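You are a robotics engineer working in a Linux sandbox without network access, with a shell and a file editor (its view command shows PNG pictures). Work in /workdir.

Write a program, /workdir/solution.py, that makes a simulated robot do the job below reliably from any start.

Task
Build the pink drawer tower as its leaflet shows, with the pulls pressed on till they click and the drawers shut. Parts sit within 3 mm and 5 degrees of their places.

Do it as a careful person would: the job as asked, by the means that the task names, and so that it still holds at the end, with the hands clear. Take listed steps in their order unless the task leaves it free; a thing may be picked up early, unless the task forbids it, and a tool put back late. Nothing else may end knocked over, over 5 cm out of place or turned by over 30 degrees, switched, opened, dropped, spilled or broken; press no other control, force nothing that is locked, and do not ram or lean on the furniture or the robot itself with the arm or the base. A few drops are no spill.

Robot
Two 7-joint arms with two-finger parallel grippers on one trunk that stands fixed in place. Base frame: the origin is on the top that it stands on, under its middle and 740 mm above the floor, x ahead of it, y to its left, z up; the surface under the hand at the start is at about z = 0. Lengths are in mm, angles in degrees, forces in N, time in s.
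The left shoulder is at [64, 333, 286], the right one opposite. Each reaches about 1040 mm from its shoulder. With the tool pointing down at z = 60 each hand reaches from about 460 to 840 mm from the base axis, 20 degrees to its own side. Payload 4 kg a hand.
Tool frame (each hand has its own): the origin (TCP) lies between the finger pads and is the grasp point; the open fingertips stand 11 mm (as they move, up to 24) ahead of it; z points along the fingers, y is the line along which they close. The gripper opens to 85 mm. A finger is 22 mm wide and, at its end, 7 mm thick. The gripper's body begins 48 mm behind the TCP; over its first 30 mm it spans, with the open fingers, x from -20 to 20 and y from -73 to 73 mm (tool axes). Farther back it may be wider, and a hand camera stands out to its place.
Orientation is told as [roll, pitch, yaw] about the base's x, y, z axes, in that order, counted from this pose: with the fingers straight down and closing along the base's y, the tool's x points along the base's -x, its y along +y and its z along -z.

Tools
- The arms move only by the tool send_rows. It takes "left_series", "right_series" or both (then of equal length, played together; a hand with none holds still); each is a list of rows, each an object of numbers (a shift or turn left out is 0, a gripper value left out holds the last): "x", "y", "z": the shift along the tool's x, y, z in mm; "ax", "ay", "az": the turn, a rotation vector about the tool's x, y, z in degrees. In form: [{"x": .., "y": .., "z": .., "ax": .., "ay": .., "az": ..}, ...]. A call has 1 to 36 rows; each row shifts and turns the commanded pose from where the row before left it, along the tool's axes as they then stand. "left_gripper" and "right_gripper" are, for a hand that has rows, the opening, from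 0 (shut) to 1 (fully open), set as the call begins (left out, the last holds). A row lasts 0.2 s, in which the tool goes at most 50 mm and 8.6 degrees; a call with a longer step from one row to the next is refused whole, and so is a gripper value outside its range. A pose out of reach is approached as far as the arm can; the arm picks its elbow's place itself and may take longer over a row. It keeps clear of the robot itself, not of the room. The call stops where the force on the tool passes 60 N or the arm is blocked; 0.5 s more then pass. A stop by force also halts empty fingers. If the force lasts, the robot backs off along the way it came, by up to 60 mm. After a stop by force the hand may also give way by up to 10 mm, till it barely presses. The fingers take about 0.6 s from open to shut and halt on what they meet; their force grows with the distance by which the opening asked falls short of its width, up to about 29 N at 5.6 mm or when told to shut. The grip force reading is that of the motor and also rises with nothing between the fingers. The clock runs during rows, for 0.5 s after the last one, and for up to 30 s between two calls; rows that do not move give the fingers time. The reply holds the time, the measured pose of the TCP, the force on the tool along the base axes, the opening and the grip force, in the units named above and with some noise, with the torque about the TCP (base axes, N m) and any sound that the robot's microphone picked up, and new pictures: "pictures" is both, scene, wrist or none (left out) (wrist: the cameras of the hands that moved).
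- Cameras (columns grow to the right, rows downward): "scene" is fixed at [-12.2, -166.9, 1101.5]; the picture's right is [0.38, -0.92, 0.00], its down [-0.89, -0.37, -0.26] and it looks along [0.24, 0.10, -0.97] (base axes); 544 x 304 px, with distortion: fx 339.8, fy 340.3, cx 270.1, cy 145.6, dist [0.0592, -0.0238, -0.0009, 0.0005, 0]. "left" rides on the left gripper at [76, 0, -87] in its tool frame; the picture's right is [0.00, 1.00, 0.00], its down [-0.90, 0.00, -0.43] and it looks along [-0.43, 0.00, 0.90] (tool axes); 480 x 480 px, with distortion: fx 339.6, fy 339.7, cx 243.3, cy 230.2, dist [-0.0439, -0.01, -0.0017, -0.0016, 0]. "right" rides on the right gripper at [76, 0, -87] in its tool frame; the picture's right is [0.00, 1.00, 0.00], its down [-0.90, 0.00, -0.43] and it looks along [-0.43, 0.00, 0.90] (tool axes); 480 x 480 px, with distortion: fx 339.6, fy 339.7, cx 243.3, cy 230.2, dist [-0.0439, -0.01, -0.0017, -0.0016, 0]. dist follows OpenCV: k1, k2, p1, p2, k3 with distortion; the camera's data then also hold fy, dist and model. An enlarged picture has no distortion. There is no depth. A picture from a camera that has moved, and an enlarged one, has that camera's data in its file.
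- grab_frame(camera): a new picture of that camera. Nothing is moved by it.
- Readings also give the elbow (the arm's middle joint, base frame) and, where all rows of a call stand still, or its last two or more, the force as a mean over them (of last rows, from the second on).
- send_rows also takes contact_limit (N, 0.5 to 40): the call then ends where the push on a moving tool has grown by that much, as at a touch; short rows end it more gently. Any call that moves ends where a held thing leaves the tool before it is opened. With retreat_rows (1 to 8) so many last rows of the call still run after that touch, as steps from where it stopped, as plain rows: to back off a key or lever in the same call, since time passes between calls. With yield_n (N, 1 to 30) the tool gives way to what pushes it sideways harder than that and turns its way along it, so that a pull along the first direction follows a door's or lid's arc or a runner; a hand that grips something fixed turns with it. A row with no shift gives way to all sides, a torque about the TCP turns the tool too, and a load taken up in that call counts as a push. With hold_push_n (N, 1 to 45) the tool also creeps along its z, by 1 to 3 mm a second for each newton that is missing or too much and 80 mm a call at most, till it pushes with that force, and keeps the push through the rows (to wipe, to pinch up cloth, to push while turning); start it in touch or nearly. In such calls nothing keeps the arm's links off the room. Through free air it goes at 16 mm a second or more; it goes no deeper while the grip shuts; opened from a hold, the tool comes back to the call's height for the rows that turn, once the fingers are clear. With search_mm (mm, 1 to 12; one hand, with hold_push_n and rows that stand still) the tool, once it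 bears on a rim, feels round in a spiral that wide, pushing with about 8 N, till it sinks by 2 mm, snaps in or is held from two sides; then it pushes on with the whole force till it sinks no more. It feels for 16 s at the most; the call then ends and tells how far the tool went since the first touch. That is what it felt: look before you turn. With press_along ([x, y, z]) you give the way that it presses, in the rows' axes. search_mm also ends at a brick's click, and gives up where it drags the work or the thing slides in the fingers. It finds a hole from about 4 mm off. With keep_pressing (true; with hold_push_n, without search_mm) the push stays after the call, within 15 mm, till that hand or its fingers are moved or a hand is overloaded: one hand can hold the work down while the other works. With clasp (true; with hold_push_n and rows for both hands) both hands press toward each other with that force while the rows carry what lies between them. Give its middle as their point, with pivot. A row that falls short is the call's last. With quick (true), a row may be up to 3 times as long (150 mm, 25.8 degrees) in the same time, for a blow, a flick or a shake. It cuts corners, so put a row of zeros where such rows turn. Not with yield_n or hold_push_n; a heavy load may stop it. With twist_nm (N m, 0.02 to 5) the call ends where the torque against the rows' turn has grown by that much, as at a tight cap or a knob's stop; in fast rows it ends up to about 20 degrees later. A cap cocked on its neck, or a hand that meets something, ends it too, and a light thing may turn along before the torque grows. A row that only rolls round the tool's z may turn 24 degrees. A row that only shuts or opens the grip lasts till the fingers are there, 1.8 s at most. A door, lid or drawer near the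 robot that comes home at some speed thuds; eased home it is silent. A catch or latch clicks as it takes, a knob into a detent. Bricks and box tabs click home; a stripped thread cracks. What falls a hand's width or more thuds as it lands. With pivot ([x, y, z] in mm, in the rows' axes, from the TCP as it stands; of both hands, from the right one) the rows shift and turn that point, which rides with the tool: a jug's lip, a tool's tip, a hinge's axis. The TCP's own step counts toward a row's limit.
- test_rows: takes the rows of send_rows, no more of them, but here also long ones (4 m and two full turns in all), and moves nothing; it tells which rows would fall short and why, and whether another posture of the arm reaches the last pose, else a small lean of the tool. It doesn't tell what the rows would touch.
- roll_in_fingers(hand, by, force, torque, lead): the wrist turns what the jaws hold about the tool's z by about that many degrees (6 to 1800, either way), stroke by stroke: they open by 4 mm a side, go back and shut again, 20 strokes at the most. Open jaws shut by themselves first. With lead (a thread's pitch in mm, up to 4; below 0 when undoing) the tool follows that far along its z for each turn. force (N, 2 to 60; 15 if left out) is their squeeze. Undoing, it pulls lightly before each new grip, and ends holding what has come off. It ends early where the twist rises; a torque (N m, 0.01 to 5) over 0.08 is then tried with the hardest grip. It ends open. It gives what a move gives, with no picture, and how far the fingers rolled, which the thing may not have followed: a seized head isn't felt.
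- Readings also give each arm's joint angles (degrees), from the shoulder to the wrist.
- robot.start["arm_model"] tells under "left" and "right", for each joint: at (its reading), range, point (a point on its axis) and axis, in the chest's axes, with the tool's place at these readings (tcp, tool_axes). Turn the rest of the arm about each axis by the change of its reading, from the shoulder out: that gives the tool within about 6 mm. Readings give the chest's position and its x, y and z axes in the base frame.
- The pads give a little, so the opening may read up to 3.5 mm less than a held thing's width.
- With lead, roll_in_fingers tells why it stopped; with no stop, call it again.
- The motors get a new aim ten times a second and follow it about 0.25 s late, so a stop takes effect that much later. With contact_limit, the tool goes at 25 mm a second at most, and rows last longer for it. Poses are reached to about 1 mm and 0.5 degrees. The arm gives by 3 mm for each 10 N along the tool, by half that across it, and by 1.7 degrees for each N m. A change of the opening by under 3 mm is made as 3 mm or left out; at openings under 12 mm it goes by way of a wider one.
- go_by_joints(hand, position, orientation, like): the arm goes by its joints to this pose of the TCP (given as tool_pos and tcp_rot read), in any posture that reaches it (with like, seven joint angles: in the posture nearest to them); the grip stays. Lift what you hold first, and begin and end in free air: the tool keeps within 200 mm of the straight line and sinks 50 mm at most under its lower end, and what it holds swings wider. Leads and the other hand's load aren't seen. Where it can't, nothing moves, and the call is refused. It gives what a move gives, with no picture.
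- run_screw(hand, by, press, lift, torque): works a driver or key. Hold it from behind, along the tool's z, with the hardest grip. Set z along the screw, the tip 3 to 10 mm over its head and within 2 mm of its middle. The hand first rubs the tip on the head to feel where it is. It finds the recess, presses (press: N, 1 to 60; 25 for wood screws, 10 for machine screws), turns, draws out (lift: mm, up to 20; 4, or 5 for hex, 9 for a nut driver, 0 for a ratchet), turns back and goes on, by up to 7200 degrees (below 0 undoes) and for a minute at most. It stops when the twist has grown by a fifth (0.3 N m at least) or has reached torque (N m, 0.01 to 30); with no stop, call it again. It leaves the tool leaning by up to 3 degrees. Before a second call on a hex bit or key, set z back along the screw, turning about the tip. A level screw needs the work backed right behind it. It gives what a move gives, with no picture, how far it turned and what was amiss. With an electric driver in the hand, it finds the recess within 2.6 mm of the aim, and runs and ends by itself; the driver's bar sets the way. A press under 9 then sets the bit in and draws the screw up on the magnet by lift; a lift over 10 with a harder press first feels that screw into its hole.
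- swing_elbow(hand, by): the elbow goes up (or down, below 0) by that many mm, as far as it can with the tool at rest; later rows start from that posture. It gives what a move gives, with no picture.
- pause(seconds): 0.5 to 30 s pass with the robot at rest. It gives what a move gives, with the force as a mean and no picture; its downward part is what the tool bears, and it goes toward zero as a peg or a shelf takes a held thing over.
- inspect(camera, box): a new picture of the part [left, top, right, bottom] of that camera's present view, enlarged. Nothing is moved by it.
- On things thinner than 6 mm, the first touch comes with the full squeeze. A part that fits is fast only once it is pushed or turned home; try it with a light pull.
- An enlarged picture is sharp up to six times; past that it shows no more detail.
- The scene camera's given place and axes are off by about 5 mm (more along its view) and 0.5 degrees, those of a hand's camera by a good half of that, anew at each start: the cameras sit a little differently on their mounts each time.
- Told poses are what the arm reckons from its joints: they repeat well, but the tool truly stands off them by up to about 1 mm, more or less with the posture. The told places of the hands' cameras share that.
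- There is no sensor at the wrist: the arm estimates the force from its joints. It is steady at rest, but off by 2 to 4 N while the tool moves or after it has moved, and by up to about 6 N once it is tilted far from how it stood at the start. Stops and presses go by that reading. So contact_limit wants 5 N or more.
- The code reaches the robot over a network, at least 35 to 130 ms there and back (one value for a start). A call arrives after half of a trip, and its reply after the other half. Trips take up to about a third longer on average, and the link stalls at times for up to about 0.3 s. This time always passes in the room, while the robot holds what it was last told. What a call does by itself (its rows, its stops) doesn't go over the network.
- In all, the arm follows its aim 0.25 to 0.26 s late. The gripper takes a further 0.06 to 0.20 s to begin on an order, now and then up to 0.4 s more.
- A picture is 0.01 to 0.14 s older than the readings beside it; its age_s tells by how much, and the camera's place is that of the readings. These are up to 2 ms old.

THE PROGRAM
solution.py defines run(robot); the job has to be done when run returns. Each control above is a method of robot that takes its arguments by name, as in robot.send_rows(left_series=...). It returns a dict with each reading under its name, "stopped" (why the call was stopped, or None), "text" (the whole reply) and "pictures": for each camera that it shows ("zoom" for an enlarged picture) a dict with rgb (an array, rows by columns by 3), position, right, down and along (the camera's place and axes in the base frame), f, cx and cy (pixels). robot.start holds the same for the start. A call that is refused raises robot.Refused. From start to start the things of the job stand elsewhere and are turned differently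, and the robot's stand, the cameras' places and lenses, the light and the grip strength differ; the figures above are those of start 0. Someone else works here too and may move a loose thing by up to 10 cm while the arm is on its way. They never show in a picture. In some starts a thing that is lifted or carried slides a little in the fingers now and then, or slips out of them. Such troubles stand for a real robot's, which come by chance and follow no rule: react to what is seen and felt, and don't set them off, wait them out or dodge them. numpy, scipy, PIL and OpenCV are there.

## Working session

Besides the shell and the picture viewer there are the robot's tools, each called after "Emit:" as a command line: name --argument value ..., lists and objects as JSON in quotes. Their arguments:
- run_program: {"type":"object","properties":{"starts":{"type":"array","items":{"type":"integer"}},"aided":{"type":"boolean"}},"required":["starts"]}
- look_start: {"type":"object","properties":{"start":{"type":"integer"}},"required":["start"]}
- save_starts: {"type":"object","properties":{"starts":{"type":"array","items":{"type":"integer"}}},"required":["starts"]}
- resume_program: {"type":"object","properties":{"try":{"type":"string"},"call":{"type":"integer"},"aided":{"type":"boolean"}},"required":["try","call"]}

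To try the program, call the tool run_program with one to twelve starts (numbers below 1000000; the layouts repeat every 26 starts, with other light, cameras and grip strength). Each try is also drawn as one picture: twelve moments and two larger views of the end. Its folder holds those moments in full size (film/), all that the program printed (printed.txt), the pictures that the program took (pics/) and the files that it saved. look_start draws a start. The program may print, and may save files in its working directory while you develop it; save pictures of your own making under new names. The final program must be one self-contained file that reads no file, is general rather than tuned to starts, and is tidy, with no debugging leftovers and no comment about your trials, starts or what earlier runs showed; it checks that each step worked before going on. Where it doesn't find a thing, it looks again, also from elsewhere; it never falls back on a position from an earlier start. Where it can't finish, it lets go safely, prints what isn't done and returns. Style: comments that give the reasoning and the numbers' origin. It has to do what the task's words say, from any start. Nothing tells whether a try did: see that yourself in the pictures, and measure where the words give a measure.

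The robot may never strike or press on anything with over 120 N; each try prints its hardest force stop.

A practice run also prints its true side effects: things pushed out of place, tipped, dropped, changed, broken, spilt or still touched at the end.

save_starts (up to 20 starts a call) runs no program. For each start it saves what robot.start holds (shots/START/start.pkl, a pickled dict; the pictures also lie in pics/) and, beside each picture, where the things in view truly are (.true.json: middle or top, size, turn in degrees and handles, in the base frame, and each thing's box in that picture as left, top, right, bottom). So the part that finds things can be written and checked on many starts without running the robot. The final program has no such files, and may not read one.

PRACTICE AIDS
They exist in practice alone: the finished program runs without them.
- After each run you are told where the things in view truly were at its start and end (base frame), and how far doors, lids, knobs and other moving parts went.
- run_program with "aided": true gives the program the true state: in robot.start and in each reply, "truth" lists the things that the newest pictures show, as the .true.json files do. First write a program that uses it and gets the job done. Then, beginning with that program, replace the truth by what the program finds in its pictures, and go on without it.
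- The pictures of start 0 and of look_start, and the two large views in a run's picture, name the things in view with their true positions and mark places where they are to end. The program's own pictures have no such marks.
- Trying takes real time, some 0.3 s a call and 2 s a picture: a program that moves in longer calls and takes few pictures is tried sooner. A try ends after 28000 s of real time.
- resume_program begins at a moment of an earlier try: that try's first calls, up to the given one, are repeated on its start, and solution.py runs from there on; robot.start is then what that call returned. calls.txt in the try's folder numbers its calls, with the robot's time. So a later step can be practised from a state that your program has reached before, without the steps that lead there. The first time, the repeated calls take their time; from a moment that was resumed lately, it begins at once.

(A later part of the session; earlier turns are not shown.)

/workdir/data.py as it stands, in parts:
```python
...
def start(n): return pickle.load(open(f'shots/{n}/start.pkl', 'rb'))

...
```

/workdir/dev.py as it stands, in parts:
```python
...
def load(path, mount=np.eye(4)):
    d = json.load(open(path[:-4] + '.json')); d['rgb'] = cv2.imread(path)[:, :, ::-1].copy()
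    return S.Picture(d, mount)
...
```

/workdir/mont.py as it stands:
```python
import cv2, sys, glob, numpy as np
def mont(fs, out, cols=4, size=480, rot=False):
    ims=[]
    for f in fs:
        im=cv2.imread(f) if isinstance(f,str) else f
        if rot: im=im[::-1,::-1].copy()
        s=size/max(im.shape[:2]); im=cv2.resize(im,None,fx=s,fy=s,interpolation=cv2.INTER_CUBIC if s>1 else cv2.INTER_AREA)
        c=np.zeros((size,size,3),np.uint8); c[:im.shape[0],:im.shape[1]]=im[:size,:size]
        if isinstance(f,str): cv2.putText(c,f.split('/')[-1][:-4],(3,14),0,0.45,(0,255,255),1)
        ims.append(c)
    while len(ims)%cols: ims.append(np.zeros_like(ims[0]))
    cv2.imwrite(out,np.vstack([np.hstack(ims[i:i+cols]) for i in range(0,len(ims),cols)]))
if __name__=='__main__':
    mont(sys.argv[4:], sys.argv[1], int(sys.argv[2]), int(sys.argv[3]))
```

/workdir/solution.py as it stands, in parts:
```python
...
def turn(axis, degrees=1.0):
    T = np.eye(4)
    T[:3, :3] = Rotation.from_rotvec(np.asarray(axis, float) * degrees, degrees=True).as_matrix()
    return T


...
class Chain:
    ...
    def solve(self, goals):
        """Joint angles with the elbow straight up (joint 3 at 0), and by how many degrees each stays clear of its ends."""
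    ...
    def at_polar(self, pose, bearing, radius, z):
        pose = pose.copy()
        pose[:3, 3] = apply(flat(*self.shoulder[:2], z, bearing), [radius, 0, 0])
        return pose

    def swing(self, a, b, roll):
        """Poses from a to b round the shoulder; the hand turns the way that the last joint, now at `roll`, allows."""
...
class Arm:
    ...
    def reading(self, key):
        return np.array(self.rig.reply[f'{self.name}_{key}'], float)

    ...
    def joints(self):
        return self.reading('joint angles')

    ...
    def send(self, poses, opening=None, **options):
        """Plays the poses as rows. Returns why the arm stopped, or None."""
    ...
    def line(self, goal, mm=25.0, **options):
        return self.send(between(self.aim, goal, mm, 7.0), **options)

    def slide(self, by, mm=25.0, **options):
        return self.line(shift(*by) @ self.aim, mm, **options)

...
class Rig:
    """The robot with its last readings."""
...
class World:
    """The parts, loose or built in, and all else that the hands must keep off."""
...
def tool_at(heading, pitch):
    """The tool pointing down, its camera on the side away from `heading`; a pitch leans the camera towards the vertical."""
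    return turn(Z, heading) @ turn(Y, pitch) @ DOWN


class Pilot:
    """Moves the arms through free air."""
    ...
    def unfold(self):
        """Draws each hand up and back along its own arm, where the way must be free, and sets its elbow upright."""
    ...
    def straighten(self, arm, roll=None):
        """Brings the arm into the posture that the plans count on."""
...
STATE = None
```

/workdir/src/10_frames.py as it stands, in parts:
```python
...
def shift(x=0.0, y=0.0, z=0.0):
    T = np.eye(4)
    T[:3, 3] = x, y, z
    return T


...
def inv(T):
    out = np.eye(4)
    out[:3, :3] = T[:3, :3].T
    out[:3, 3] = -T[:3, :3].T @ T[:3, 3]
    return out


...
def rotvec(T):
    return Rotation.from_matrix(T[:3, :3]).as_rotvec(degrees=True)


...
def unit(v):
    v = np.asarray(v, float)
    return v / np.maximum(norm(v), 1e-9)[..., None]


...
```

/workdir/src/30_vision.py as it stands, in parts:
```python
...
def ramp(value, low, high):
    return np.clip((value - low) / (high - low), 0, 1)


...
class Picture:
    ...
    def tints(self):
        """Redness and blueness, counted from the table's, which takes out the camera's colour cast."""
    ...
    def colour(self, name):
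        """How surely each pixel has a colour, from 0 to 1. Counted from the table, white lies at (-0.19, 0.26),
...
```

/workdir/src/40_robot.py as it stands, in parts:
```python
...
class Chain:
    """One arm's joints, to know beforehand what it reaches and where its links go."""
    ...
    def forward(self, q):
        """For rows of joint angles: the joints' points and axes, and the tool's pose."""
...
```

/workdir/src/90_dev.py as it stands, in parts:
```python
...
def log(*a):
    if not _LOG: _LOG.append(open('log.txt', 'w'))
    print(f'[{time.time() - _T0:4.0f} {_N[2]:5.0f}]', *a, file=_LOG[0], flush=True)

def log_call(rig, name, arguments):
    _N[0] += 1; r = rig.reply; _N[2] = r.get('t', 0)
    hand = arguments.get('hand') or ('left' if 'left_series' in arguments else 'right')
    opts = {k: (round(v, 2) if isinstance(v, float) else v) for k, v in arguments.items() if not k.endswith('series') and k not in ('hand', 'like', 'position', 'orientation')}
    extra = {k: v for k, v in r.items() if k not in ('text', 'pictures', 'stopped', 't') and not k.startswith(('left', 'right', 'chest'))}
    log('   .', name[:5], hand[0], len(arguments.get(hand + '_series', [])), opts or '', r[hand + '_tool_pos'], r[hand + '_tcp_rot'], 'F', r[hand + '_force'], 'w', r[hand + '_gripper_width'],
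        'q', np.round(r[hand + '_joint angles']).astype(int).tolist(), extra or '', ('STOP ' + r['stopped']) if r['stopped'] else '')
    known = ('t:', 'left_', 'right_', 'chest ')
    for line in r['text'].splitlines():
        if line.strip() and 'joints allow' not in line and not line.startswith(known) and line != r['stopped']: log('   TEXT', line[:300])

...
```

Emit:
run_program --starts '[21]'

```text
start 21: the program ran to its end; ended at 508 s after 193 calls; force stops 0; side effects: none; picture: runs/012_start21/film.png
truly, at the start (base frame, mm): tower base middle [296.0, -73.0, 9.0], turned 6.0 degrees; side wall middle [222.0, 79.0, 33.0], turned -114.0 degrees; side wall middle [238.0, 116.0, 33.0], turned -114.0 degrees; tower drawer middle [313.0, -194.0, 15.0], turned 87.0 degrees; drawer divider middle [411.0, -324.0, 17.0], turned -90.0 degrees; tower shelf middle [455.0, 58.0, 9.0], turned -98.0 degrees; side wall middle [254.0, 153.0, 33.0], turned -114.0 degrees; side wall middle [270.0, 189.0, 33.0], turned -114.0 degrees; tower drawer middle [289.0, -305.0, 15.0], turned -90.0 degrees; drawer divider middle [455.0, -324.0, 17.0], turned -90.0 degrees; tower shelf middle [496.0, 310.0, 9.0], turned 138.0 degrees; side wall middle [287.0, 226.0, 33.0], turned -114.0 degrees; side wall middle [303.0, 262.0, 33.0], turned -114.0 degrees; tower drawer middle [454.0, -195.0, 15.0], turned -90.0 degrees; drawer divider middle [499.0, -324.0, 17.0], turned -90.0 degrees; tower top middle [435.0, -77.0, 8.0], turned 4.0 degrees
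truly, at the end (base frame, mm): tower base middle [296.0, -73.0, 9.0], turned 6.0 degrees; side wall middle [222.0, 79.0, 33.0], turned -114.0 degrees; side wall middle [238.0, 116.0, 33.0], turned -114.0 degrees; tower drawer middle [313.0, -194.0, 15.0], turned 87.0 degrees; drawer divider middle [411.0, -324.0, 17.0], turned -90.0 degrees; tower shelf middle [455.0, 58.0, 9.0], turned -98.0 degrees; side wall middle [254.0, 153.0, 33.0], turned -114.0 degrees; side wall middle [270.0, 189.0, 33.0], turned -114.0 degrees; tower drawer middle [289.0, -305.0, 15.0], turned -90.0 degrees; drawer divider middle [455.0, -324.0, 17.0], turned -90.0 degrees; tower shelf middle [496.0, 310.0, 9.0], turned 138.0 degrees; side wall middle [287.0, 226.0, 33.0], turned -114.0 degrees; side wall middle [303.0, 262.0, 33.0], turned -114.0 degrees; tower drawer middle [454.0, -195.0, 15.0], turned -90.0 degrees; drawer divider middle [499.0, -324.0, 17.0], turned -90.0 degrees; tower top middle [435.0, -77.0, 8.0], turned 4.0 degrees
~~~^^
  File "solution.py", line 1828, in build
    self.install(self.seat(len(world.tower) - 1))
    ~~~~~~~~~~~~^^^^^^^^^^^^^^^^^^^^^^^^^^^^^^^^^
  File "solution.py", line 1811, in install
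    if hands.take(part, plan):
       ~~~~~~~~~~^^^^^^^^^^^^
  File "solution.py", line 1689, in take
    self.watch.refind(part)
    ~~~~~~~~~~~~~~~~~^^^^^^
  File "solution.py", line 1625, in refind
    raise Setback(f'a {part.kind} is nowhere to be seen')
<run_path>.Setback: a wall is nowhere to be seen
```

```bash
cd /workdir && cat > lg <<'E'
#!/bin/bash
# lg run [from_checkpoint [to_checkpoint]] : log without calls ; lg -c ... with calls
c=0; if [ "$1" = -c ]; then c=1; shift; fi
f=$(ls -d /workdir/runs/$1* | head -1)/log.txt
awk -v a="${2:-0}" -v b="${3:-99}" -v c=$c '/=== checkpoint/{for(i=1;i<=NF;i++) if($i=="checkpoint") k=$(i+1)} (k+0>=a && k+0<=b) { if (c || $0 !~ /    \. /  || $0 ~ /STOP/) print }' $f | sed -e 's/  */ /g' -e 's/np.float64//g' | cut -c1-${W:-200}
E
chmod +x lg; ./lg 012 | grep -v ' part ' | head -40; ls runs/012_start21 | tr '\n' ' '
```

```text
[ 10 27] . send_ l 17 [302.2, 200.2, 394.0] [2.6, 11.0, 104.1] F [-1.3, -1.7, -1.4] w 85.3 q [40, -10, 19, 100, -7, 85, 56] {'the left upper arm leant on something, up to 64 N': '', 'hardest press of 
[ 10 27] TEXT the left upper arm leant on something, up to 64 N
[ 10 27] TEXT hardest press of base, trunk or arm so far: 63 N
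[ 10 27] TEXT stops so far: 1
[ 10 29] TEXT the left upper arm leant on something, up to 17 N
[ 10 29] TEXT hardest press of base, trunk or arm so far: 63 N
[ 10 29] TEXT stops so far: 1
[ 11 30] TEXT left hand out of reach, approached as far as the arm can: row 1
[ 11 30] TEXT hardest press of base, trunk or arm so far: 63 N
[ 11 30] TEXT stops so far: 1
[ 13 33] TEXT hardest press of base, trunk or arm so far: 63 N
[ 13 33] TEXT stops so far: 1
[ 13 34] TEXT left hand out of reach, approached as far as the arm can: row 1
[ 13 34] TEXT hardest press of base, trunk or arm so far: 63 N
[ 13 34] TEXT stops so far: 1
[ 15 39] TEXT hardest press of base, trunk or arm so far: 63 N
[ 15 39] TEXT stops so far: 1
[ 16 42] TEXT hardest press of base, trunk or arm so far: 63 N
[ 16 42] TEXT stops so far: 1
[ 18 46] TEXT hardest press of base, trunk or arm so far: 63 N
[ 18 46] TEXT stops so far: 1
[ 21 50] TEXT hardest press of base, trunk or arm so far: 63 N
[ 21 50] TEXT stops so far: 1
[ 23 54] TEXT hardest press of base, trunk or arm so far: 63 N
[ 23 54] TEXT stops so far: 1
[ 24 56] TEXT hardest press of base, trunk or arm so far: 63 N
[ 24 56] TEXT stops so far: 1
[ 26 59] TEXT hardest press of base, trunk or arm so far: 63 N
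[ 26 59] TEXT stops so far: 1
[ 27 60] TEXT right hand out of reach, approached as far as the arm can: row 1
[ 27 60] TEXT hardest press of base, trunk or arm so far: 63 N
[ 27 60] TEXT stops so far: 1
[ 28 63] TEXT hardest press of base, trunk or arm so far: 63 N
[ 28 63] TEXT stops so far: 1
[ 29 65] TEXT right hand out of reach, approached as far as the arm can: row 1
[ 29 65] TEXT hardest press of base, trunk or arm so far: 63 N
[ 29 65] TEXT stops so far: 1
[ 30 67] TEXT hardest press of base, trunk or arm so far: 63 N
[ 30 67] TEXT stops so far: 1
[ 32 71] TEXT hardest press of base, trunk or arm so far: 63 N
calls.txt ck01.pkl f001_see_base0.jpg f001_see_base1.jpg f002_see_wall0.jpg film film.png log.txt pics printed.txt solution.py start.z terrain.png 
```

```bash
cd /workdir && sed -i "s/if line.strip() and 'joints allow' not in line and/if line.strip() and not any(k in line for k in ('joints allow', 'so far', 'row 1')) and/; s/ and not k.startswith(('left', 'right', 'chest'))}/ and not k.startswith(('left', 'right', 'chest', 'hardest', 'stops so'))}/" src/90_dev.py; W=170 ./lg 012 | grep -v -e ' part ' -e 'so far' -e 'row 1' | sed -n 1,30p; python3 mont.py tmp/a.png 3 480 runs/012_start21/f00*.jpg
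```

```text
[ 10 27] . send_ l 17 [302.2, 200.2, 394.0] [2.6, 11.0, 104.1] F [-1.3, -1.7, -1.4] w 85.3 q [40, -10, 19, 100, -7, 85, 56] {'the left upper arm leant on something, up to
[ 10 27] TEXT the left upper arm leant on something, up to 64 N
[ 10 29] TEXT the left upper arm leant on something, up to 17 N
[ 62 101] found Counter({'wall': 6, 'drawer': 3, 'divider': 3, 'pull': 3, 'shelf': 2, 'top': 1, 'base': 1, 'cup': 1})
[ 72 134] . send_ l 7 [374.5, 305.9, 317.3] [-0.2, 14.6, -152.6] F [-0.6, 1.5, -0.9] w 85.3 q [45, -8, 27, 113, 16, 65, -51] {'the left upper arm leant on something, up t
[ 72 134] TEXT the left upper arm leant on something, up to 39 N
[ 73 137] . send_ l 12 [354.8, 292.6, 316.9] [-0.5, 13.7, -145.3] F [-1.5, 1.1, 0.0] w 85.3 q [45, -8, 22, 114, 16, 68, -63] {'the left upper arm leant on something, up t
[ 73 137] TEXT the left upper arm leant on something, up to 70 N
[ 89 173] calibrate left base [986, 661] [(0.74), (0.74), (0.77), (0.49)]
[ 89 173] mount [-3.09 1.56 3.34 -0.24 0.01 -0.19] plate [297.43 -73.76 -0.31 0.07 -0.04 5.89]
[ 105 210] calibrate right base [1096, 653] [(0.75), (0.67), (0.73), (0.69)]
[ 105 210] mount [-0.43 1.2 -0.63 -0. 0.03 0.23] plate [296.84 -72.33 -0.14 0.03 -0.02 5.23]
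[ 117 224] fit f001 see_base match 0.73 seen 1223 doubt [0.06 0.05 0.17 0.22 0.34 0.07]
[ 117 224] merits [582, 310] moved [-0.4 -1.3 -0.5 -0.4 -0. 0. ]
[ 117 224] === checkpoint 1 at call 92
[ 118 224] PLAN wall [223. 81. 32.] right width 12 worth -0.19 leans 0 0
[ 120 231] fit f002 see_wall match 0.35 seen 398 doubt [0.23 0.32 0.59 0.19 0.2 0.16]
[ 120 231] merits [41] moved [-0.7 0.2 -0.4 -0. -0. 0.3]
[ 185 384] . send_ l 36 [476.7, 306.6, 418.4] [-0.2, 0.4, 67.6] F [-0.7, 0.0, 0.3] w 85.3 q [-20, 17, -33, 68, 9, 97, 101] {'the left upper arm leant on something, up to 
[ 185 384] TEXT the left upper arm leant on something, up to 41 N
[ 186 385] . send_ l 15 [471.8, 309.7, 420.8] [-0.4, 0.2, 64.3] F [-1.1, -0.2, -0.1] w 85.3 q [-21, 16, -34, 69, 9, 97, 105] {'the left upper arm leant on something, up t
[ 186 385] TEXT the left upper arm leant on something, up to 41 N
[ 186 387] . send_ l 16 [489.2, 312.2, 425.0] [-0.6, -0.2, 73.4] F [-1.8, 0.6, -0.6] w 85.3 q [-18, 18, -32, 65, 10, 98, 96] {'the left upper arm leant on something, up t
[ 186 387] TEXT the left upper arm leant on something, up to 33 N
[ 187 388] . send_ l 16 [488.1, 315.1, 426.1] [-0.6, -0.2, 75.1] F [-1.7, -0.5, -1.1] w 85.3 q [-18, 18, -31, 65, 10, 98, 95] {'the left upper arm leant on something, up 
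[ 187 388] TEXT the left upper arm leant on something, up to 23 N
[ 187 390] . send_ l 20 [479.0, 319.5, 434.8] [-1.1, -1.2, 63.6] F [-1.0, -1.0, -1.0] w 85.3 q [-20, 17, -33, 66, 10, 98, 106] {'the left upper arm leant on something, up
[ 187 390] TEXT the left upper arm leant on something, up to 52 N
[ 188 392] . send_ l 17 [478.8, 321.7, 439.4] [-1.4, -1.8, 59.4] F [-1.0, -1.1, 0.1] w 85.3 q [-21, 16, -34, 66, 10, 98, 111] {'the left upper arm leant on something, up 
[ 188 392] TEXT the left upper arm leant on something, up to 52 N
```

View /workdir/tmp/a.png

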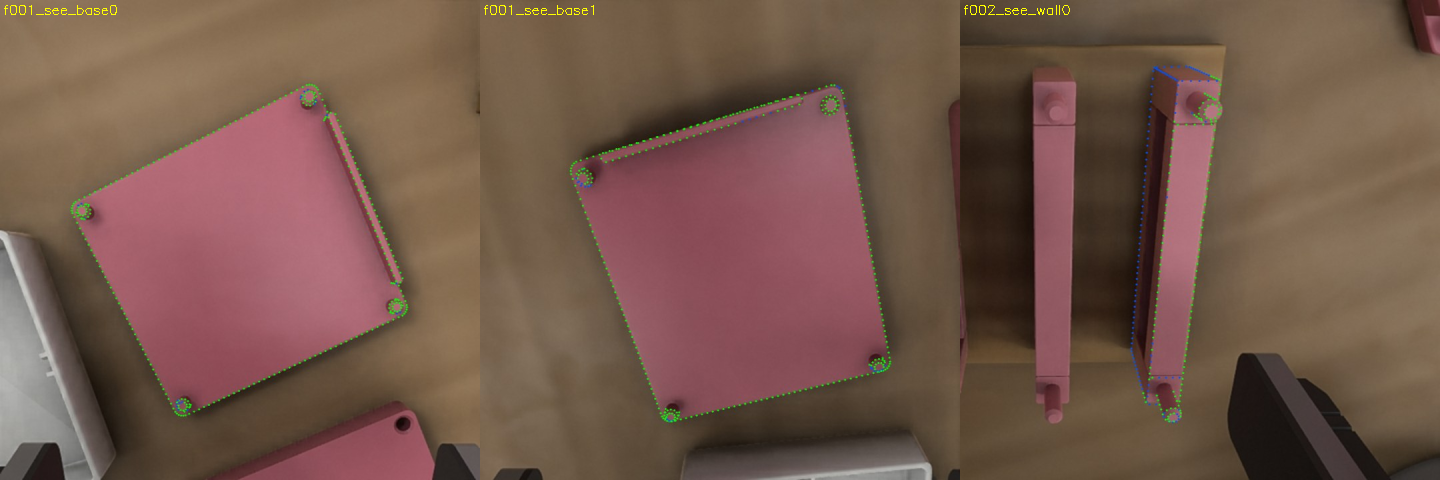

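```bash
cd /workdir && cat src/*.py > solution.py && cat >> solution.py <<'E'
STOP_AT=0; STATE=None
def run(robot):
    rig = Rig(robot); world = World(rig); pilot = Pilot(world)
    pilot.unfold()
    rng = np.random.default_rng(1); rec = []
    arm = rig.arms[0]
    def one(poses):
        q0, a0 = arm.joints, arm.aim
        st = arm.send(poses)
        rec.append((q0, a0, poses, arm.joints, arm.reading('elbow'), st))
    for k in range(26):
        b, r, z = rng.uniform(-35, 15), rng.uniform(300, 440), rng.uniform(300, 400)
        goal = arm.chain.at_polar(tool_at(b + 180 + rng.uniform(-140, 140), rng.choice([0, 0, 14, 30])), b, r, z)
        if arm.chain.solve([goal])[1][0] < 8: continue
        path = arm.chain.swing(arm.aim, goal, arm.joints[6])
        n = 4 if k < 8 else 36
        for i in range(0, len(path), n): one(path[i:i + n])
        if k % 4 == 3:
            q0 = arm.joints; pilot.straighten(arm); log('straight', np.round(q0), np.round(arm.joints), np.round(arm.chain.solve([arm.aim])[0][0]))
    pickle.dump((rec, {k: v for k, v in robot.start.items() if k != 'pictures'}), open('rec.pkl', 'wb'))
E
```

```text
(no output)
```

Emit:
run_program --starts '[18]'

```text
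start 18: the program ran to its end; ended at 160 s after 59 calls; force stops 0; side effects: none; picture: runs/013_start18/film.png
truly, at the start (base frame, mm): tower base middle [319.0, 270.0, 9.0], turned -91.0 degrees; side wall middle [210.0, 371.0, 33.0], turned -101.0 degrees; side wall middle [217.0, 410.0, 33.0], turned -101.0 degrees; tower drawer middle [168.0, 132.0, 15.0], turned 53.0 degrees; drawer divider middle [415.0, 0.0, 17.0], turned -99.0 degrees; tower shelf middle [469.0, 357.0, 9.0], turned -96.0 degrees; side wall middle [225.0, 449.0, 33.0], turned -101.0 degrees; side wall middle [232.0, 489.0, 33.0], turned -101.0 degrees; tower drawer middle [165.0, -41.0, 15.0], turned -40.0 degrees; drawer divider middle [459.0, -6.0, 17.0], turned -99.0 degrees; tower shelf middle [434.0, 507.0, 9.0], turned 166.0 degrees; side wall middle [240.0, 528.0, 33.0], turned -101.0 degrees; side wall middle [247.0, 567.0, 33.0], turned -101.0 degrees; tower drawer middle [461.0, 121.0, 15.0], turned -88.0 degrees; drawer divider middle [502.0, -13.0, 17.0], turned -99.0 degrees; tower top middle [458.0, 232.0, 8.0], turned -89.0 degrees
truly, at the end (base frame, mm): tower base middle [319.0, 270.0, 9.0], turned -91.0 degrees; side wall middle [210.0, 371.0, 33.0], turned -101.0 degrees; side wall middle [217.0, 410.0, 33.0], turned -101.0 degrees; tower drawer middle [168.0, 132.0, 15.0], turned 53.0 degrees; drawer divider middle [415.0, 0.0, 17.0], turned -99.0 degrees; tower shelf middle [469.0, 357.0, 9.0], turned -96.0 degrees; side wall middle [225.0, 449.0, 33.0], turned -101.0 degrees; side wall middle [232.0, 489.0, 33.0], turned -101.0 degrees; tower drawer middle [165.0, -41.0, 15.0], turned -40.0 degrees; drawer divider middle [459.0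, -6.0, 17.0], turned -99.0 degrees; tower shelf middle [434.0, 507.0, 9.0], turned 166.0 degrees; side wall middle [240.0, 528.0, 33.0], turned -101.0 degrees; side wall middle [247.0, 567.0, 33.0], turned -101.0 degrees; tower drawer middle [461.0, 121.0, 15.0], turned -88.0 degrees; drawer divider middle [502.0, -13.0, 17.0], turned -99.0 degrees; tower top middle [458.0, 232.0, 8.0], turned -89.0 degrees
```

```bash
cd /workdir && grep straight runs/013*/log.txt; cat > t11.py <<'E'
import pickle, numpy as np, solution as S
np.set_printoptions(suppress=True, linewidth=200, precision=1)
rec, start = pickle.load(open('runs/013_start18/rec.pkl','rb'))
chest = S.shift(*start['chest position']); ch = S.Chain(start['arm_model']['left'], chest)
print(ch.range.T); print(ch.points, ch.axes)
def track(q, poses, W=np.ones(7), sub=1):
    q = q.copy()
    for g in poses:
        for _ in range(3):
            P, A, T = ch.forward(q[None]); P, A, T = P[0], A[0], T[0]
            e = np.r_[g[:3,3]-T[:3,3], np.radians(S.rotvec(g @ S.inv(T)))]
            J = np.c_[np.cross(A, T[:3,3]-P), A].T * W
            q += np.degrees(W * (np.linalg.pinv(J) @ e))
    return q
def swivel(q):
    P = ch.forward(q[None])[0][0]; s, e, w = P[1], P[3], P[5]; u = S.unit(w-s); up = S.unit(S.Z - u*u[2]); 
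    return np.degrees(np.arctan2((e-s) @ np.cross(u, up), (e-s) @ up))
if __name__ == '__main__':
  for q0, a0, poses, q1, el, st in rec:
    qp = track(q0, poses)
    print(len(poses), q0.round(), q1.round(), qp.round(), 'sw %.1f -> %.1f pred %.1f' % (swivel(q0), swivel(q1), swivel(qp)))
E
python3 t11.py | cut -c1-200
```

```text
[  15    46] straight [-17.  -7. -17. 120. -31.  50.  64.] [  2.  -7.  -0. 120. -28.  48.  60.] [  2.  -7.   0. 120. -28.  48.  59.]
[  21    65] straight [  14.   13.   13.   82.   -3.   85. -114.] [   6.   13.    3.   82.   -1.   85. -116.] [   4.   13.    0.   81.   -0.   85. -117.]
[  33   105] straight [  24.   18.    2.   92.   29.   81. -112.] [  24.   18.    2.   91.   28.   81. -112.] [  22.   18.    0.   91.   29.   82. -113.]
[  37   119] straight [ 7.  8. 16. 99. -5. 60. 10.] [-6.  8.  0. 98. -2. 60.  7.] [-7.  8.  0. 98. -2. 60.  7.]
[  42   136] straight [-10.   2.  -3.  99.  -0.  79.  52.] [-10.   2.  -3.  99.   0.  79.  52.] [-7.  2.  0. 99. -0. 79. 52.]
[  47   154] straight [-22.   6.  -4.  94. -14.  83.  99.] [-22.   6.  -4.  94. -14.  83.  99.] [-18.   6.   0.  94. -14.  83.  99.]
[[-175. -126. -175.    2. -175. -117. -175.]
 [ 175.  126.  175.  145.  175.  117.  175.]]
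[[ 60.1 330.  157.4]
 [ 59.9 335.4 285.7]
 [118.2 344.  487.8]
 [180.4 341.1 688.9]
 [348.9 459.2 655. ]
 [432.8 521.7 638.3]
 [432.8 521.4 470.9]] [[ 0.   0.  -1. ]
 [-0.   1.   0. ]
 [ 0.3  0.   1. ]
 [-0.6  0.8  0.2]
 [ 0.8  0.6 -0.2]
 [-0.6  0.8 -0. ]
 [-0.  -0.  -1. ]]
4 [-18.   2.  10.  87.  -0.  91.   0.] [-12.   6.   6.  87.  -0.  87. -31.] [-13.   6.   7.  87.  -1.  87. -31.] sw 0.5 -> 0.8 pred 0.8
4 [-12.   6.   6.  87.  -0.  87. -31.] [ -5.   9.   5.  87.  -1.  84. -62.] [ -5.   9.   5.  87.  -1.  84. -62.] sw 0.8 -> 0.8 pred 0.9
4 [ -5.   9.   5.  87.  -1.  84. -62.] [  4.  13.   5.  86.  -1.  81. -93.] [  4.  13.   5.  86.  -1.  81. -93.] sw 0.8 -> 1.1 pred 1.0
4 [  4.  13.   5.  86.  -1.  81. -93.] [  14.   17.    6.   85.   -1.   78. -124.] [  13.   17.    6.   84.   -2.   78. -124.] sw 1.1 -> 1.7 pred 1.6
4 [  14.   17.    6.   85.   -1.   78. -124.] [ 11.  16.   0.  84.   0.  79. -96.] [ 11.  17.   0.  84.  -0.  79. -96.] sw 1.7 -> -0.3 pred -0.4
4 [ 11.  16.   0.  84.   0.  79. -96.] [  8.  16.  -5.  84.   2.  80. -67.] [  8.  16.  -5.  84.   1.  80. -67.] sw -0.3 -> -2.1 pred -2.2
4 [  8.  16.  -5.  84.   2.  80. -67.] [  6.  15. -10.  84.   3.  81. -39.] [  5.  15. -10.  83.   3.  81. -39.] sw -2.1 -> -3.7 pred -3.9
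3 [  6.  15. -10.  84.   3.  81. -39.] [  4.  15. -14.  83.   4.  82. -17.] [  4.  15. -14.  83.   4.  82. -17.] sw -3.7 -> -5.0 pred -5.0
4 [  4.  15. -14.  83.   4.  82. -17.] [  6.  15. -20.  83.   6.  83.   3.] [  6.  15. -20.  83.   5.  83.   4.] sw -5.0 -> -7.0 pred -7.2
4 [  6.  15. -20.  83.   6.  83.   3.] [  8.  15. -26.  83.   7.  84.  24.] [  8.  15. -27.  83.   7.  84.  24.] sw -7.0 -> -9.2 pred -9.4
3 [  8.  15. -26.  83.   7.  84.  24.] [ 10.  15. -32.  83.   8.  84.  40.] [ 10.  15. -32.  82.   8.  85.  40.] sw -9.2 -> -10.8 pred -11.0
4 [ 10.  15. -32.  83.   8.  84.  40.] [ -8.   4. -26. 100. -12.  67.  53.] [ -9.   4. -27. 100. -12.  67.  53.] sw -10.8 -> -2.4 pred -2.7
4 [ -8.   4. -26. 100. -12.  67.  53.] [-17.  -7. -17. 120. -31.  50.  64.] [-18.  -7. -17. 120. -31.  50.  64.] sw -2.4 -> 3.7 pred 3.7
4 [  2.  -7.  -0. 120. -28.  48.  60.] [  7.  -1.  -5. 102. -12.  72.  64.] [  7.  -1.  -5. 102. -12.  72.  63.] sw 0.3 -> 0.2 pred 0.2
3 [  7.  -1.  -5. 102. -12.  72.  64.] [ 14.   3. -11.  90.   0.  86.  61.] [ 14.   4. -11.  90.   1.  86.  61.] sw 0.2 -> -1.1 pred -1.1
4 [ 14.   3. -11.  90.   0.  86.  61.] [10.  7. -4. 86.  0. 86. 41.] [10.  7. -4. 86.  1. 86. 40.] sw -1.1 -> -1.0 pred -1.0
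4 [10.  7. -4. 86.  0. 86. 41.] [ 4. 11.  3. 82. -1. 87. 21.] [ 5. 11.  3. 82. -1. 87. 21.] sw -1.0 -> 0.5 pred 0.5
4 [ 4. 11.  3. 82. -1. 87. 21.] [-1. 15. 11. 77. -3. 88.  2.] [-1. 15. 11. 78. -3. 88.  2.] sw 0.5 -> 3.4 pred 3.3
2 [-1. 15. 11. 77. -3. 88.  2.] [-4. 17. 15. 75. -4. 89. -7.] [-4. 17. 15. 75. -4. 89. -7.] sw 3.4 -> 5.3 pred 5.3
4 [-4. 17. 15. 75. -4. 89. -7.] [ 6. 10.  8. 82. -1. 88. -7.] [ 6. 10.  8. 81. -1. 89. -7.] sw 5.3 -> 1.6 pred 1.7
4 [ 6. 10.  8. 82. -1. 88. -7.] [14.  4.  0. 86.  0. 89. -6.] [14.  4.  0. 86. -0. 89. -6.] sw 1.6 -> -0.1 pred -0.1
2 [14.  4.  0. 86.  0. 89. -6.] [17.  1. -4. 89.  0. 90. -4.] [18.  1. -3. 89.  0. 90. -4.] sw -0.1 -> -0.1 pred -0.1
4 [17.  1. -4. 89.  0. 90. -4.] [ 16.   4.  -1.  87.  -0.  89. -30.] [ 16.   4.  -1.  87.   0.  89. -31.] sw -0.1 -> -0.2 pred -0.2
4 [ 16.   4.  -1.  87.  -0.  89. -30.] [ 15.   7.   3.  86.  -0.  87. -57.] [ 15.   7.   3.  86.  -0.  87. -57.] sw -0.2 -> 0.3 pred 0.3
4 [ 15.   7.   3.  86.  -0.  87. -57.] [ 14.   9.   7.  84.  -1.  86. -82.] [ 14.   9.   7.  84.  -1.  86. -82.] sw 0.3 -> 1.3 pred 1.4
4 [ 14.   9.   7.  84.  -1.  86. -82.] [  14.   12.   12.   82.   -3.   86. -107.] [  14.   12.   12.   82.   -3.   86. -107.] sw 1.3 -> 3.2 pred 3.2
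1 [  14.   12.   12.   82.   -3.   86. -107.] [  14.   13.   13.   82.   -3.   85. -114.] [  14.   13.   13.   82.   -3.   86. -114.] sw 3.2 -> 3.8 pred 3.8
30 [   6.   13.    3.   82.   -1.   85. -116.] [ -4.  13. -46.  89.   9.  82. 113.] [ -3.  13. -45.  89.   9.  82. 113.] sw 0.4 -> -12.6 pred -12.4
29 [ -4.  13. -46.  89.   9.  82. 113.] [   6.   12.    4.   91.   13.   80. -107.] [   5.   12.    2.   91.   13.   81. -108.] sw -12.6 -> 0.9 pred 0.4
28 [   6.   12.    4.   91.   13.   80. -107.] [-24.  12. -29.  84.  -8.  89. 105.] [-23.  12. -27.  83.  -8.  89. 105.] sw 0.9 -> -8.4 pred -7.9
29 [-24.  12. -29.  84.  -8.  89. 105.] [  24.   18.    2.   92.   29.   81. -112.] [  25.   17.    4.   91.   28.   81. -112.] sw -8.4 -> 0.4 pred 0.9
8 [  24.   18.    2.   91.   28.   81. -112.] [  43.    9.   -8.   90.   25.   99. -126.] [  43.    9.   -8.   90.   25.   99. -126.] sw 0.5 -> -1.9 pred -2.0
7 [  43.    9.   -8.   90.   25.   99. -126.] [ 33.  -6.  -3. 121.  33.  56. -82.] [ 33.  -5.  -2. 121.  33.  56. -82.] sw -1.9 -> 0.6 pred 0.5
24 [ 33.  -6.  -3. 121.  33.  56. -82.] [ -6.  14.   7.  88. -16.  79.  95.] [ -5.  14.   9.  88. -16.  79.  95.] sw 0.6 -> 1.9 pred 2.4
12 [ -6.  14.   7.  88. -16.  79.  95.] [ 7.  8. 16. 99. -5. 60. 10.] [ 8.  8. 17. 99. -5. 60. 10.] sw 1.9 -> 2.7 pred 3.0
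16 [-6.  8.  0. 98. -2. 60.  7.] [-17.   7.  -8.  90.   1.  83. 132.] [-18.   7.  -9.  90.   1.  84. 132.] sw -0.2 -> -1.6 pred -1.7
25 [-17.   7.  -8.  90.   1.  83. 132.] [  1.   7.   4.  85.  11.  79. -54.] [  0.   7.   4.  86.  11.  79. -54.] sw -1.6 -> 0.5 pred 0.5
9 [  1.   7.   4.  85.  11.  79. -54.] [ 19.  14.  -4.  88.   1.  78. -94.] [ 19.  14.  -5.  88.   1.  78. -94.] sw 0.5 -> -1.7 pred -1.9
19 [ 19.  14.  -4.  88.   1.  78. -94.] [-10.   2.  -3.  99.  -0.  79.  52.] [-11.   2.  -4.  99.   0.  79.  51.] sw -1.7 -> -0.2 pred -0.3
13 [-10.   2.  -3.  99.   0.  79.  52.] [-12.  11.  -6.  90.  -7.  91. 146.] [-15.  11. -10.  90.  -6.  90. 145.] sw -0.2 -> -1.8 pred -2.8
15 [-12.  11.  -6.  90.  -7.  91. 146.] [ 5.  1. -9. 96.  0. 84. 33.] [ 6.  1. -8. 96.  0. 84. 34.] sw -1.8 -> -0.1 pred -0.1
19 [ 5.  1. -9. 96.  0. 84. 33.] [   5.   11.    8.   87.   -2.   82. -101.] [   5.   11.    8.   88.   -1.   82. -101.] sw -0.1 -> 1.9 pred 1.7
26 [   5.   11.    8.   87.   -2.   82. -101.] [-22.   6.  -4.  94. -14.  83.  99.] [-22.   5.  -4.  94. -14.  83.  99.] sw 1.9 -> -0.7 pred -0.8
6 [-22.   6.  -4.  94. -14.  83.  99.] [-32.  18.   2.  89. -20.  96. 141.] [-35.  18.  -2.  89. -19.  96. 139.] sw -0.7 -> 0.4 pred -1.2
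15 [-32.  18.   2.  89. -20.  96. 141.] [ 2. 12.  8. 91. -2. 76. 37.] [ 3. 13.  9. 91. -2. 76. 37.] sw 0.4 -> 1.8 pred 2.1
```

```bash
cd /workdir && python3 - <<'E'
import pickle, zlib, numpy as np, solution as S
np.set_printoptions(suppress=True, linewidth=200, precision=1)
start = pickle.loads(zlib.decompress(open('runs/012_start21/start.z','rb').read()))
ch = S.Chain(start['arm_model']['left'], S.shift(*start['chest position']))
for q in ([40,-10,19,100,-7,85,56],[45,-8,27,113,16,65,-51],[45,-8,22,114,16,68,-63],[-20,17,-33,68,9,97,101],[-18,18,-32,65,10,98,96],[-21,16,-34,66,10,98,111]):
    P,A,T=ch.forward(np.array([q],float)); print(P[0,3], A[0,3], P[0,2], P[0,4])
h=pickle.load(open('runs/012_start21/ck01.pkl','rb'))['heights']
for x in (-100,0,100,200,300,400,500):
    col=h[:,int((x+200)/5)]; k=np.flatnonzero(col<300); print(x, 'free y', -1100+5*k.min(), -1100+5*k.max())
E
cat src/*.py > solution.py && cat >> solution.py <<'E'
STOP_AT=0; STATE=None
def run(robot):
    rig = Rig(robot); world = World(rig); pilot = Pilot(world)
    pilot.unfold()
    arm = rig.arms[0]
    arm.line(arm.chain.at_polar(arm.aim, -10, 450, 330))
    for z in (330, 150):
        arm.line(arm.chain.at_polar(arm.aim, -10, 400, z))
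        for roll in (125, 140, 150, 160, 168):
            q = arm.chain.solve([arm.aim])[0][0]
            arm.line(arm.aim @ turn(Z, roll - q[6]))
            pilot.straighten(arm)
            for k in range(2): arm.send([arm.aim] * 8)
            arm.slide(20 * Z, 4); arm.slide(-20 * Z, 4, contact_limit=8)
E
```

```text
[  9.3 380.1 700.4] [ 0.4  0.9 -0.1] [ 39.6 362.6 492.8] [201.1 298.6 698.9]
[ 24.9 373.8 702.7] [ 0.3  0.9 -0.1] [ 47.6 359.1 494. ] [212.2 301.7 646.3]
[ 24.4 374.  702.6] [ 0.4  0.9 -0.1] [ 47.6 359.1 494. ] [204.3 286.6 643.7]
[170.3 377.  689. ] [ 0.2  1.  -0.2] [113.8 362.2 486.8] [372.1 332.9 717.4]
[178.7 375.3 686.8] [ 0.2  1.  -0.2] [118.2 361.4 485.7] [379.  329.5 722.2]
[162.8 376.5 691.1] [ 0.2  1.  -0.2] [109.9 361.9 487.9] [363.1 333.7 730.1]
-100 free y -400 400
0 free y -870 400
100 free y -895 430
200 free y -1045 435
300 free y -910 435
400 free y -955 435
500 free y -985 435
```

Emit:
run_program --starts '[18]'

```text
start 18: the program ran to its end; ended at 134 s after 69 calls; force stops 0; side effects: none; picture: runs/014_start18/film.png
truly, at the start (base frame, mm): tower base middle [319.0, 270.0, 9.0], turned -91.0 degrees; side wall middle [210.0, 371.0, 33.0], turned -101.0 degrees; side wall middle [217.0, 410.0, 33.0], turned -101.0 degrees; tower drawer middle [168.0, 132.0, 15.0], turned 53.0 degrees; drawer divider middle [415.0, 0.0, 17.0], turned -99.0 degrees; tower shelf middle [469.0, 357.0, 9.0], turned -96.0 degrees; side wall middle [225.0, 449.0, 33.0], turned -101.0 degrees; side wall middle [232.0, 489.0, 33.0], turned -101.0 degrees; tower drawer middle [165.0, -41.0, 15.0], turned -40.0 degrees; drawer divider middle [459.0, -6.0, 17.0], turned -99.0 degrees; tower shelf middle [434.0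, 507.0, 9.0], turned 166.0 degrees; side wall middle [240.0, 528.0, 33.0], turned -101.0 degrees; side wall middle [247.0, 567.0, 33.0], turned -101.0 degrees; tower drawer middle [461.0, 121.0, 15.0], turned -88.0 degrees; drawer divider middle [502.0, -13.0, 17.0], turned -99.0 degrees; tower top middle [458.0, 232.0, 8.0], turned -89.0 degrees
truly, at the end (base frame, mm): tower base middle [319.0, 270.0, 9.0], turned -91.0 degrees; side wall middle [210.0, 371.0, 33.0], turned -101.0 degrees; side wall middle [217.0, 410.0, 33.0], turned -101.0 degrees; tower drawer middle [168.0, 132.0, 15.0], turned 53.0 degrees; drawer divider middle [415.0, 0.0, 17.0], turned -99.0 degrees; tower shelf middle [469.0, 357.0, 9.0], turned -96.0 degrees; side wall middle [225.0, 449.0, 33.0], turned -101.0 degrees; side wall middle [232.0, 489.0, 33.0], turned -101.0 degrees; tower drawer middle [165.0, -41.0, 15.0], turned -40.0 degrees; drawer divider middle [459.0, -6.0, 17.0], turned -99.0 degrees; tower shelf middle [434.0, 507.0, 9.0], turned 166.0 degrees; side wall middle [240.0, 528.0, 33.0], turned -101.0 degrees; side wall middle [247.0, 567.0, 33.0], turned -101.0 degrees; tower drawer middle [461.0, 121.0, 15.0], turned -88.0 degrees; drawer divider middle [502.0, -13.0, 17.0], turned -99.0 degrees; tower top middle [458.0, 232.0, 8.0], turned -89.0 degrees
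```

```bash
cd /workdir && ./lg -c 014 | sed -e 's/F \[[^]]*\]//' -e 's/w 85.[0-9]//' -e 's/send_ l//' | awk '{$1="";$2="";print}' | cut -c1-130 | sed -n 7,70p
```

```text
  29] . 12 [503.4, 250.9, 328.1] [-0.1, -0.3, -152.5] q [7, 20, -4, 78, 1, 82, -39]
  30] . 2 [454.1, 260.8, 329.4] [0.2, -0.1, -152.5] q [6, 13, -4, 88, 1, 79, -38]
  36] . 24 [454.6, 260.2, 329.4] [-0.2, -0.2, 45.2] q [-11, 14, -28, 88, 7, 80, 118]
  38] . go_by l 0 [454.1, 260.1, 329.6] [0.1, 0.4, 45.2] q [7, 13, -3, 88, 0, 80, 124]
  40] . 8 [453.9, 260.4, 330.5] [-0.2, 0.3, 45.3] q [7, 12, -3, 88, 0, 80, 124]
  42] . 8 [453.9, 260.4, 330.5] [-0.2, 0.3, 45.3] q [7, 12, -3, 88, 0, 80, 124]
  44] . 5 [453.8, 260.4, 350.1] [-0.3, 0.3, 45.3] q [7, 12, -3, 85, 0, 83, 124]
  45] . 5 {'contact_limit': 8} [454.0, 260.5, 329.5] [-0.2, 0.3, 45.3] q [7, 13, -3, 88, 0, 80, 124]
  47] . 3 [453.8, 261.1, 329.8] [-0.3, 0.3, 30.6] q [5, 13, -5, 88, 1, 80, 139]
  48] . go_by l 0 [454.1, 260.2, 329.6] [-0.3, 0.3, 30.6] q [8, 13, -2, 88, 0, 80, 140]
  50] . 8 [454.1, 260.3, 329.8] [-0.3, 0.3, 30.6] q [8, 13, -2, 88, 0, 80, 140]
  52] . 8 [454.1, 260.3, 329.8] [-0.3, 0.3, 30.6] q [8, 13, -2, 88, 0, 80, 140]
  53] . 5 [454.0, 260.0, 349.4] [0.1, 0.4, 30.6] q [8, 12, -2, 84, 0, 84, 139]
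  55] . 5 {'contact_limit': 8} [454.5, 260.2, 329.4] [0.1, 0.4, 30.6] q [8, 13, -2, 88, 0, 80, 139]
  56] . 2 [454.2, 260.1, 329.5] [0.1, 0.4, 20.2] q [7, 13, -4, 88, 1, 80, 149]
  57] . go_by l 0 [454.3, 260.0, 329.5] [-0.3, 0.1, 20.8] q [7, 13, -4, 88, 0, 79, 149]
  59] . 8 [454.1, 260.0, 329.5] [-0.3, 0.1, 20.7] q [7, 13, -4, 88, 0, 79, 149]
  61] . 8 [454.1, 260.0, 329.5] [-0.3, 0.1, 20.7] q [7, 13, -4, 88, 0, 79, 149]
  63] . 5 [453.7, 260.2, 349.5] [-0.4, 0.0, 20.7] q [7, 12, -4, 85, 0, 83, 149]
  64] . 5 {'contact_limit': 8} [453.6, 260.1, 329.1] [-0.3, 0.1, 20.7] q [7, 13, -4, 88, 0, 79, 149]
  65] . 2 [454.0, 260.7, 329.3] [-0.4, 0.1, 10.2] q [5, 13, -5, 88, 1, 79, 159]
  66] . go_by l 0 [453.9, 260.5, 329.4] [-0.3, 0.1, 10.3] q [8, 12, -2, 88, 0, 79, 160]
  68] . 8 [453.9, 260.5, 329.4] [-0.3, 0.1, 10.3] q [8, 12, -2, 88, 0, 79, 160]
  71] . 8 [454.0, 260.5, 329.4] [-0.3, 0.1, 10.3] q [8, 12, -2, 88, 0, 79, 160]
  72] . 5 [454.2, 260.2, 350.0] [-0.4, 0.0, 10.3] q [8, 12, -2, 85, 0, 83, 160]
  74] . 5 {'contact_limit': 8} [454.3, 260.1, 329.0] [-0.3, 0.1, 10.3] q [8, 13, -2, 88, 0, 79, 160]
  75] . 2 [454.0, 259.9, 329.5] [-0.4, 0.1, 2.5] q [7, 13, -3, 88, 0, 79, 167]
  76] . go_by l 0 [453.9, 259.7, 329.4] [-0.4, 0.1, 2.5] q [7, 13, -3, 88, 0, 79, 167]
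  78] . 8 [453.9, 259.8, 329.4] [-0.4, 0.1, 2.5] q [7, 13, -3, 88, 0, 79, 167]
  80] . 8 [453.9, 259.7, 329.4] [-0.4, 0.1, 2.5] q [7, 13, -3, 88, 0, 79, 167]
  82] . 5 [454.0, 260.9, 349.4] [-0.4, 0.0, 2.5] q [7, 12, -3, 85, 0, 83, 167]
  83] . 5 {'contact_limit': 8} [454.1, 261.0, 329.0] [-0.4, 0.1, 2.5] q [7, 13, -4, 88, 0, 79, 167]
  85] . 8 [454.2, 262.1, 150.1] [-0.3, 0.2, 2.5] q [8, 24, -2, 109, 1, 48, 167]
  87] . 7 [454.3, 262.2, 150.6] [-0.3, 0.2, 46.0] q [15, 23, 7, 109, -4, 48, 129]
  88] . go_by l 0 [454.3, 260.2, 150.6] [-0.2, 0.2, 45.8] q [10, 24, 1, 109, -1, 48, 126]
  90] . 8 [454.2, 260.2, 150.4] [-0.2, 0.3, 45.8] q [10, 24, 1, 109, -1, 48, 126]
  93] . 8 [454.2, 260.2, 150.4] [-0.2, 0.3, 45.8] q [10, 24, 1, 109, -1, 48, 126]
  94] . 5 [454.2, 260.2, 170.3] [-0.3, 0.2, 45.8] q [10, 22, 1, 107, -1, 51, 125]
  96] . 5 {'contact_limit': 8} [454.0, 260.5, 149.6] [-0.2, 0.3, 45.8] q [10, 24, 1, 109, -1, 48, 125]
  97] . 3 [454.5, 261.3, 150.0] [-0.3, 0.2, 30.5] q [7, 24, -3, 109, 1, 48, 139]
  98] . go_by l 0 [454.5, 259.5, 150.9] [-0.3, 0.2, 30.6] q [7, 24, -3, 109, 1, 48, 138]
  100] . 8 [454.5, 259.7, 150.9] [-0.3, 0.2, 30.6] q [7, 24, -3, 109, 1, 48, 138]
  102] . 8 [454.5, 259.7, 150.9] [-0.3, 0.2, 30.6] q [7, 24, -3, 109, 1, 48, 138]
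  104] . 5 [454.0, 260.1, 170.4] [-0.3, 0.2, 30.6] q [7, 22, -4, 107, 1, 51, 138]
  106] . 5 {'contact_limit': 8} [454.1, 260.0, 150.3] [-0.3, 0.3, 30.6] q [8, 24, -2, 109, 0, 48, 139]
  106] . 2 [454.2, 260.1, 150.4] [-0.3, 0.2, 20.6] q [6, 24, -5, 109, 2, 48, 148]
  107] . go_by l 0 [454.5, 259.3, 150.3] [-0.3, 0.1, 20.7] q [8, 24, -2, 109, 1, 48, 148]
  110] . 8 [454.6, 259.3, 151.3] [-0.3, 0.2, 20.7] q [8, 24, -2, 108, 1, 48, 148]
  112] . 8 [454.6, 259.3, 151.3] [-0.3, 0.2, 20.7] q [8, 24, -2, 108, 1, 48, 148]
  113] . 5 [454.4, 259.7, 170.5] [-0.3, 0.2, 20.7] q [8, 22, -3, 107, 1, 51, 149]
  115] . 5 {'contact_limit': 8} [454.6, 259.7, 150.5] [-0.3, 0.2, 20.7] q [8, 24, -3, 109, 1, 48, 148]
  116] . 2 [454.2, 259.4, 150.7] [-0.3, 0.2, 10.6] q [5, 24, -6, 108, 3, 48, 157]
  117] . go_by l 0 [454.2, 259.2, 150.9] [-0.3, 0.2, 10.6] q [10, 24, 0, 109, 0, 48, 160]
  119] . 8 [454.3, 259.3, 150.9] [-0.3, 0.2, 10.6] q [10, 24, 0, 109, 0, 48, 160]
  121] . 8 [454.3, 259.3, 150.9] [-0.3, 0.2, 10.6] q [10, 24, 0, 109, 0, 48, 160]
  123] . 5 [454.6, 259.2, 170.2] [-0.3, 0.1, 10.6] q [9, 22, -1, 107, 0, 51, 160]
  124] . 5 {'contact_limit': 8} [454.5, 259.3, 150.2] [-0.3, 0.2, 10.6] q [9, 24, -1, 109, 0, 48, 160]
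  126] . 2 [454.4, 259.3, 150.2] [-0.3, 0.1, 2.5] q [7, 24, -3, 108, 1, 48, 166]
  126] . go_by l 0 [454.3, 259.2, 150.2] [-0.3, 0.2, 2.6] q [8, 24, -3, 108, 1, 48, 166]
  128] . 8 [454.3, 259.2, 150.2] [-0.3, 0.2, 2.6] q [8, 24, -3, 108, 1, 48, 166]
  131] . 8 [454.3, 259.2, 150.2] [-0.3, 0.2, 2.6] q [8, 24, -3, 108, 1, 48, 166]
  132] . 5 [454.2, 259.2, 170.9] [-0.3, 0.1, 2.6] q [7, 22, -3, 107, 1, 51, 166]
  134] . 5 {'contact_limit': 8} [454.9, 259.3, 151.0] [-0.3, 0.2, 2.6] q [7, 24, -4, 108, 2, 48, 166]
```

```bash
cd /workdir && cat dev.py | head -40; ls runs/012_start21/pics | grep zoom.png | tr '\n' ' '
```

```text
import json, glob, cv2, numpy as np, os
import solution as S
def load(path, mount=np.eye(4)):
    d = json.load(open(path[:-4] + '.json')); d['rgb'] = cv2.imread(path)[:, :, ::-1].copy()
    return S.Picture(d, mount)
def overlay(pic, members, pose, others=(), k=2, img=None):
    im = cv2.resize(pic.rgb[:, :, ::-1], None, fx=k, fy=k, interpolation=cv2.INTER_CUBIC) if img is None else img
    o = S.Outline(members, pose, pic, others)
    if len(o.uv):
        off, tr = S.pull_of_edges(o, 1.0)
        for uv, t in zip(o.uv, tr):
            cv2.circle(im, tuple(np.round(((uv + .5) * k - .5)*8).astype(int)), 8, (0, 255, 0) if t > 0.35 else (255, 80, 0), -1, cv2.LINE_AA, 3)
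    return im
def one(kind): return [(S.SHAPES[kind], np.eye(4))]
084_zoom.png 087_zoom.png 091_zoom.png 096_zoom.png 103_zoom.png 105_zoom.png 109_zoom.png 112_zoom.png 115_zoom.png 117_zoom.png 119_zoom.png 
```

```bash
cd /workdir && python3 - <<'E'
import dev, numpy as np, cv2, solution as S
np.set_printoptions(suppress=True, linewidth=200, precision=2)
p=dev.load('runs/012_start21/pics/119_zoom.png')
r,b=p.tints()
for y in (100,200,300):
    print(y); print(p.rgb[y,160:240:5,1]); print(r[y,160:240:5]); print(b[y,160:240:5])
cv2.imwrite('tmp/a.png',np.hstack([p.rgb[:,:,::-1], cv2.cvtColor(np.uint8(255*p.colour('pink')),8), cv2.cvtColor(np.uint8(255*S.ramp(b+0.5*r,0.14,0.28)*S.ramp(r,-0.12,-0.02)),8)]))
E
```

```text
100
[63 62 63 57 50 44 32 45 46 48 48 57 84 75 52 57]
[0.03 0.04 0.03 0.03 0.05 0.06 0.19 0.26 0.29 0.31 0.34 0.32 0.25 0.28 0.44 0.41]
[-0.03 -0.03 -0.02 -0.02 -0.03 -0.07 -0.07 -0.04 -0.    0.03  0.08  0.25  0.32  0.32  0.33  0.3 ]
200
[ 52  52  47  40  28  34  20  16  44  51 113 114 114 115 117 117]
[0.03 0.03 0.04 0.06 0.14 0.33 0.48 0.48 0.32 0.35 0.24 0.24 0.23 0.23 0.22 0.23]
[-0.03 -0.03 -0.06 -0.09 -0.12  0.02  0.32  0.34  0.11  0.27  0.33  0.33  0.33  0.33  0.32  0.32]
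300
[ 28  25  22  28  19  16  43  38  92  93  95  95  97  98 109  77]
[ 0.17  0.19  0.2   0.31  0.44  0.46  0.34  0.4   0.26  0.26  0.25  0.26  0.25  0.25  0.19 -0.  ]
[-0.1  -0.1  -0.11 -0.01  0.19  0.34  0.19  0.26  0.32  0.32  0.32  0.32  0.32  0.32  0.26 -0.01]
```

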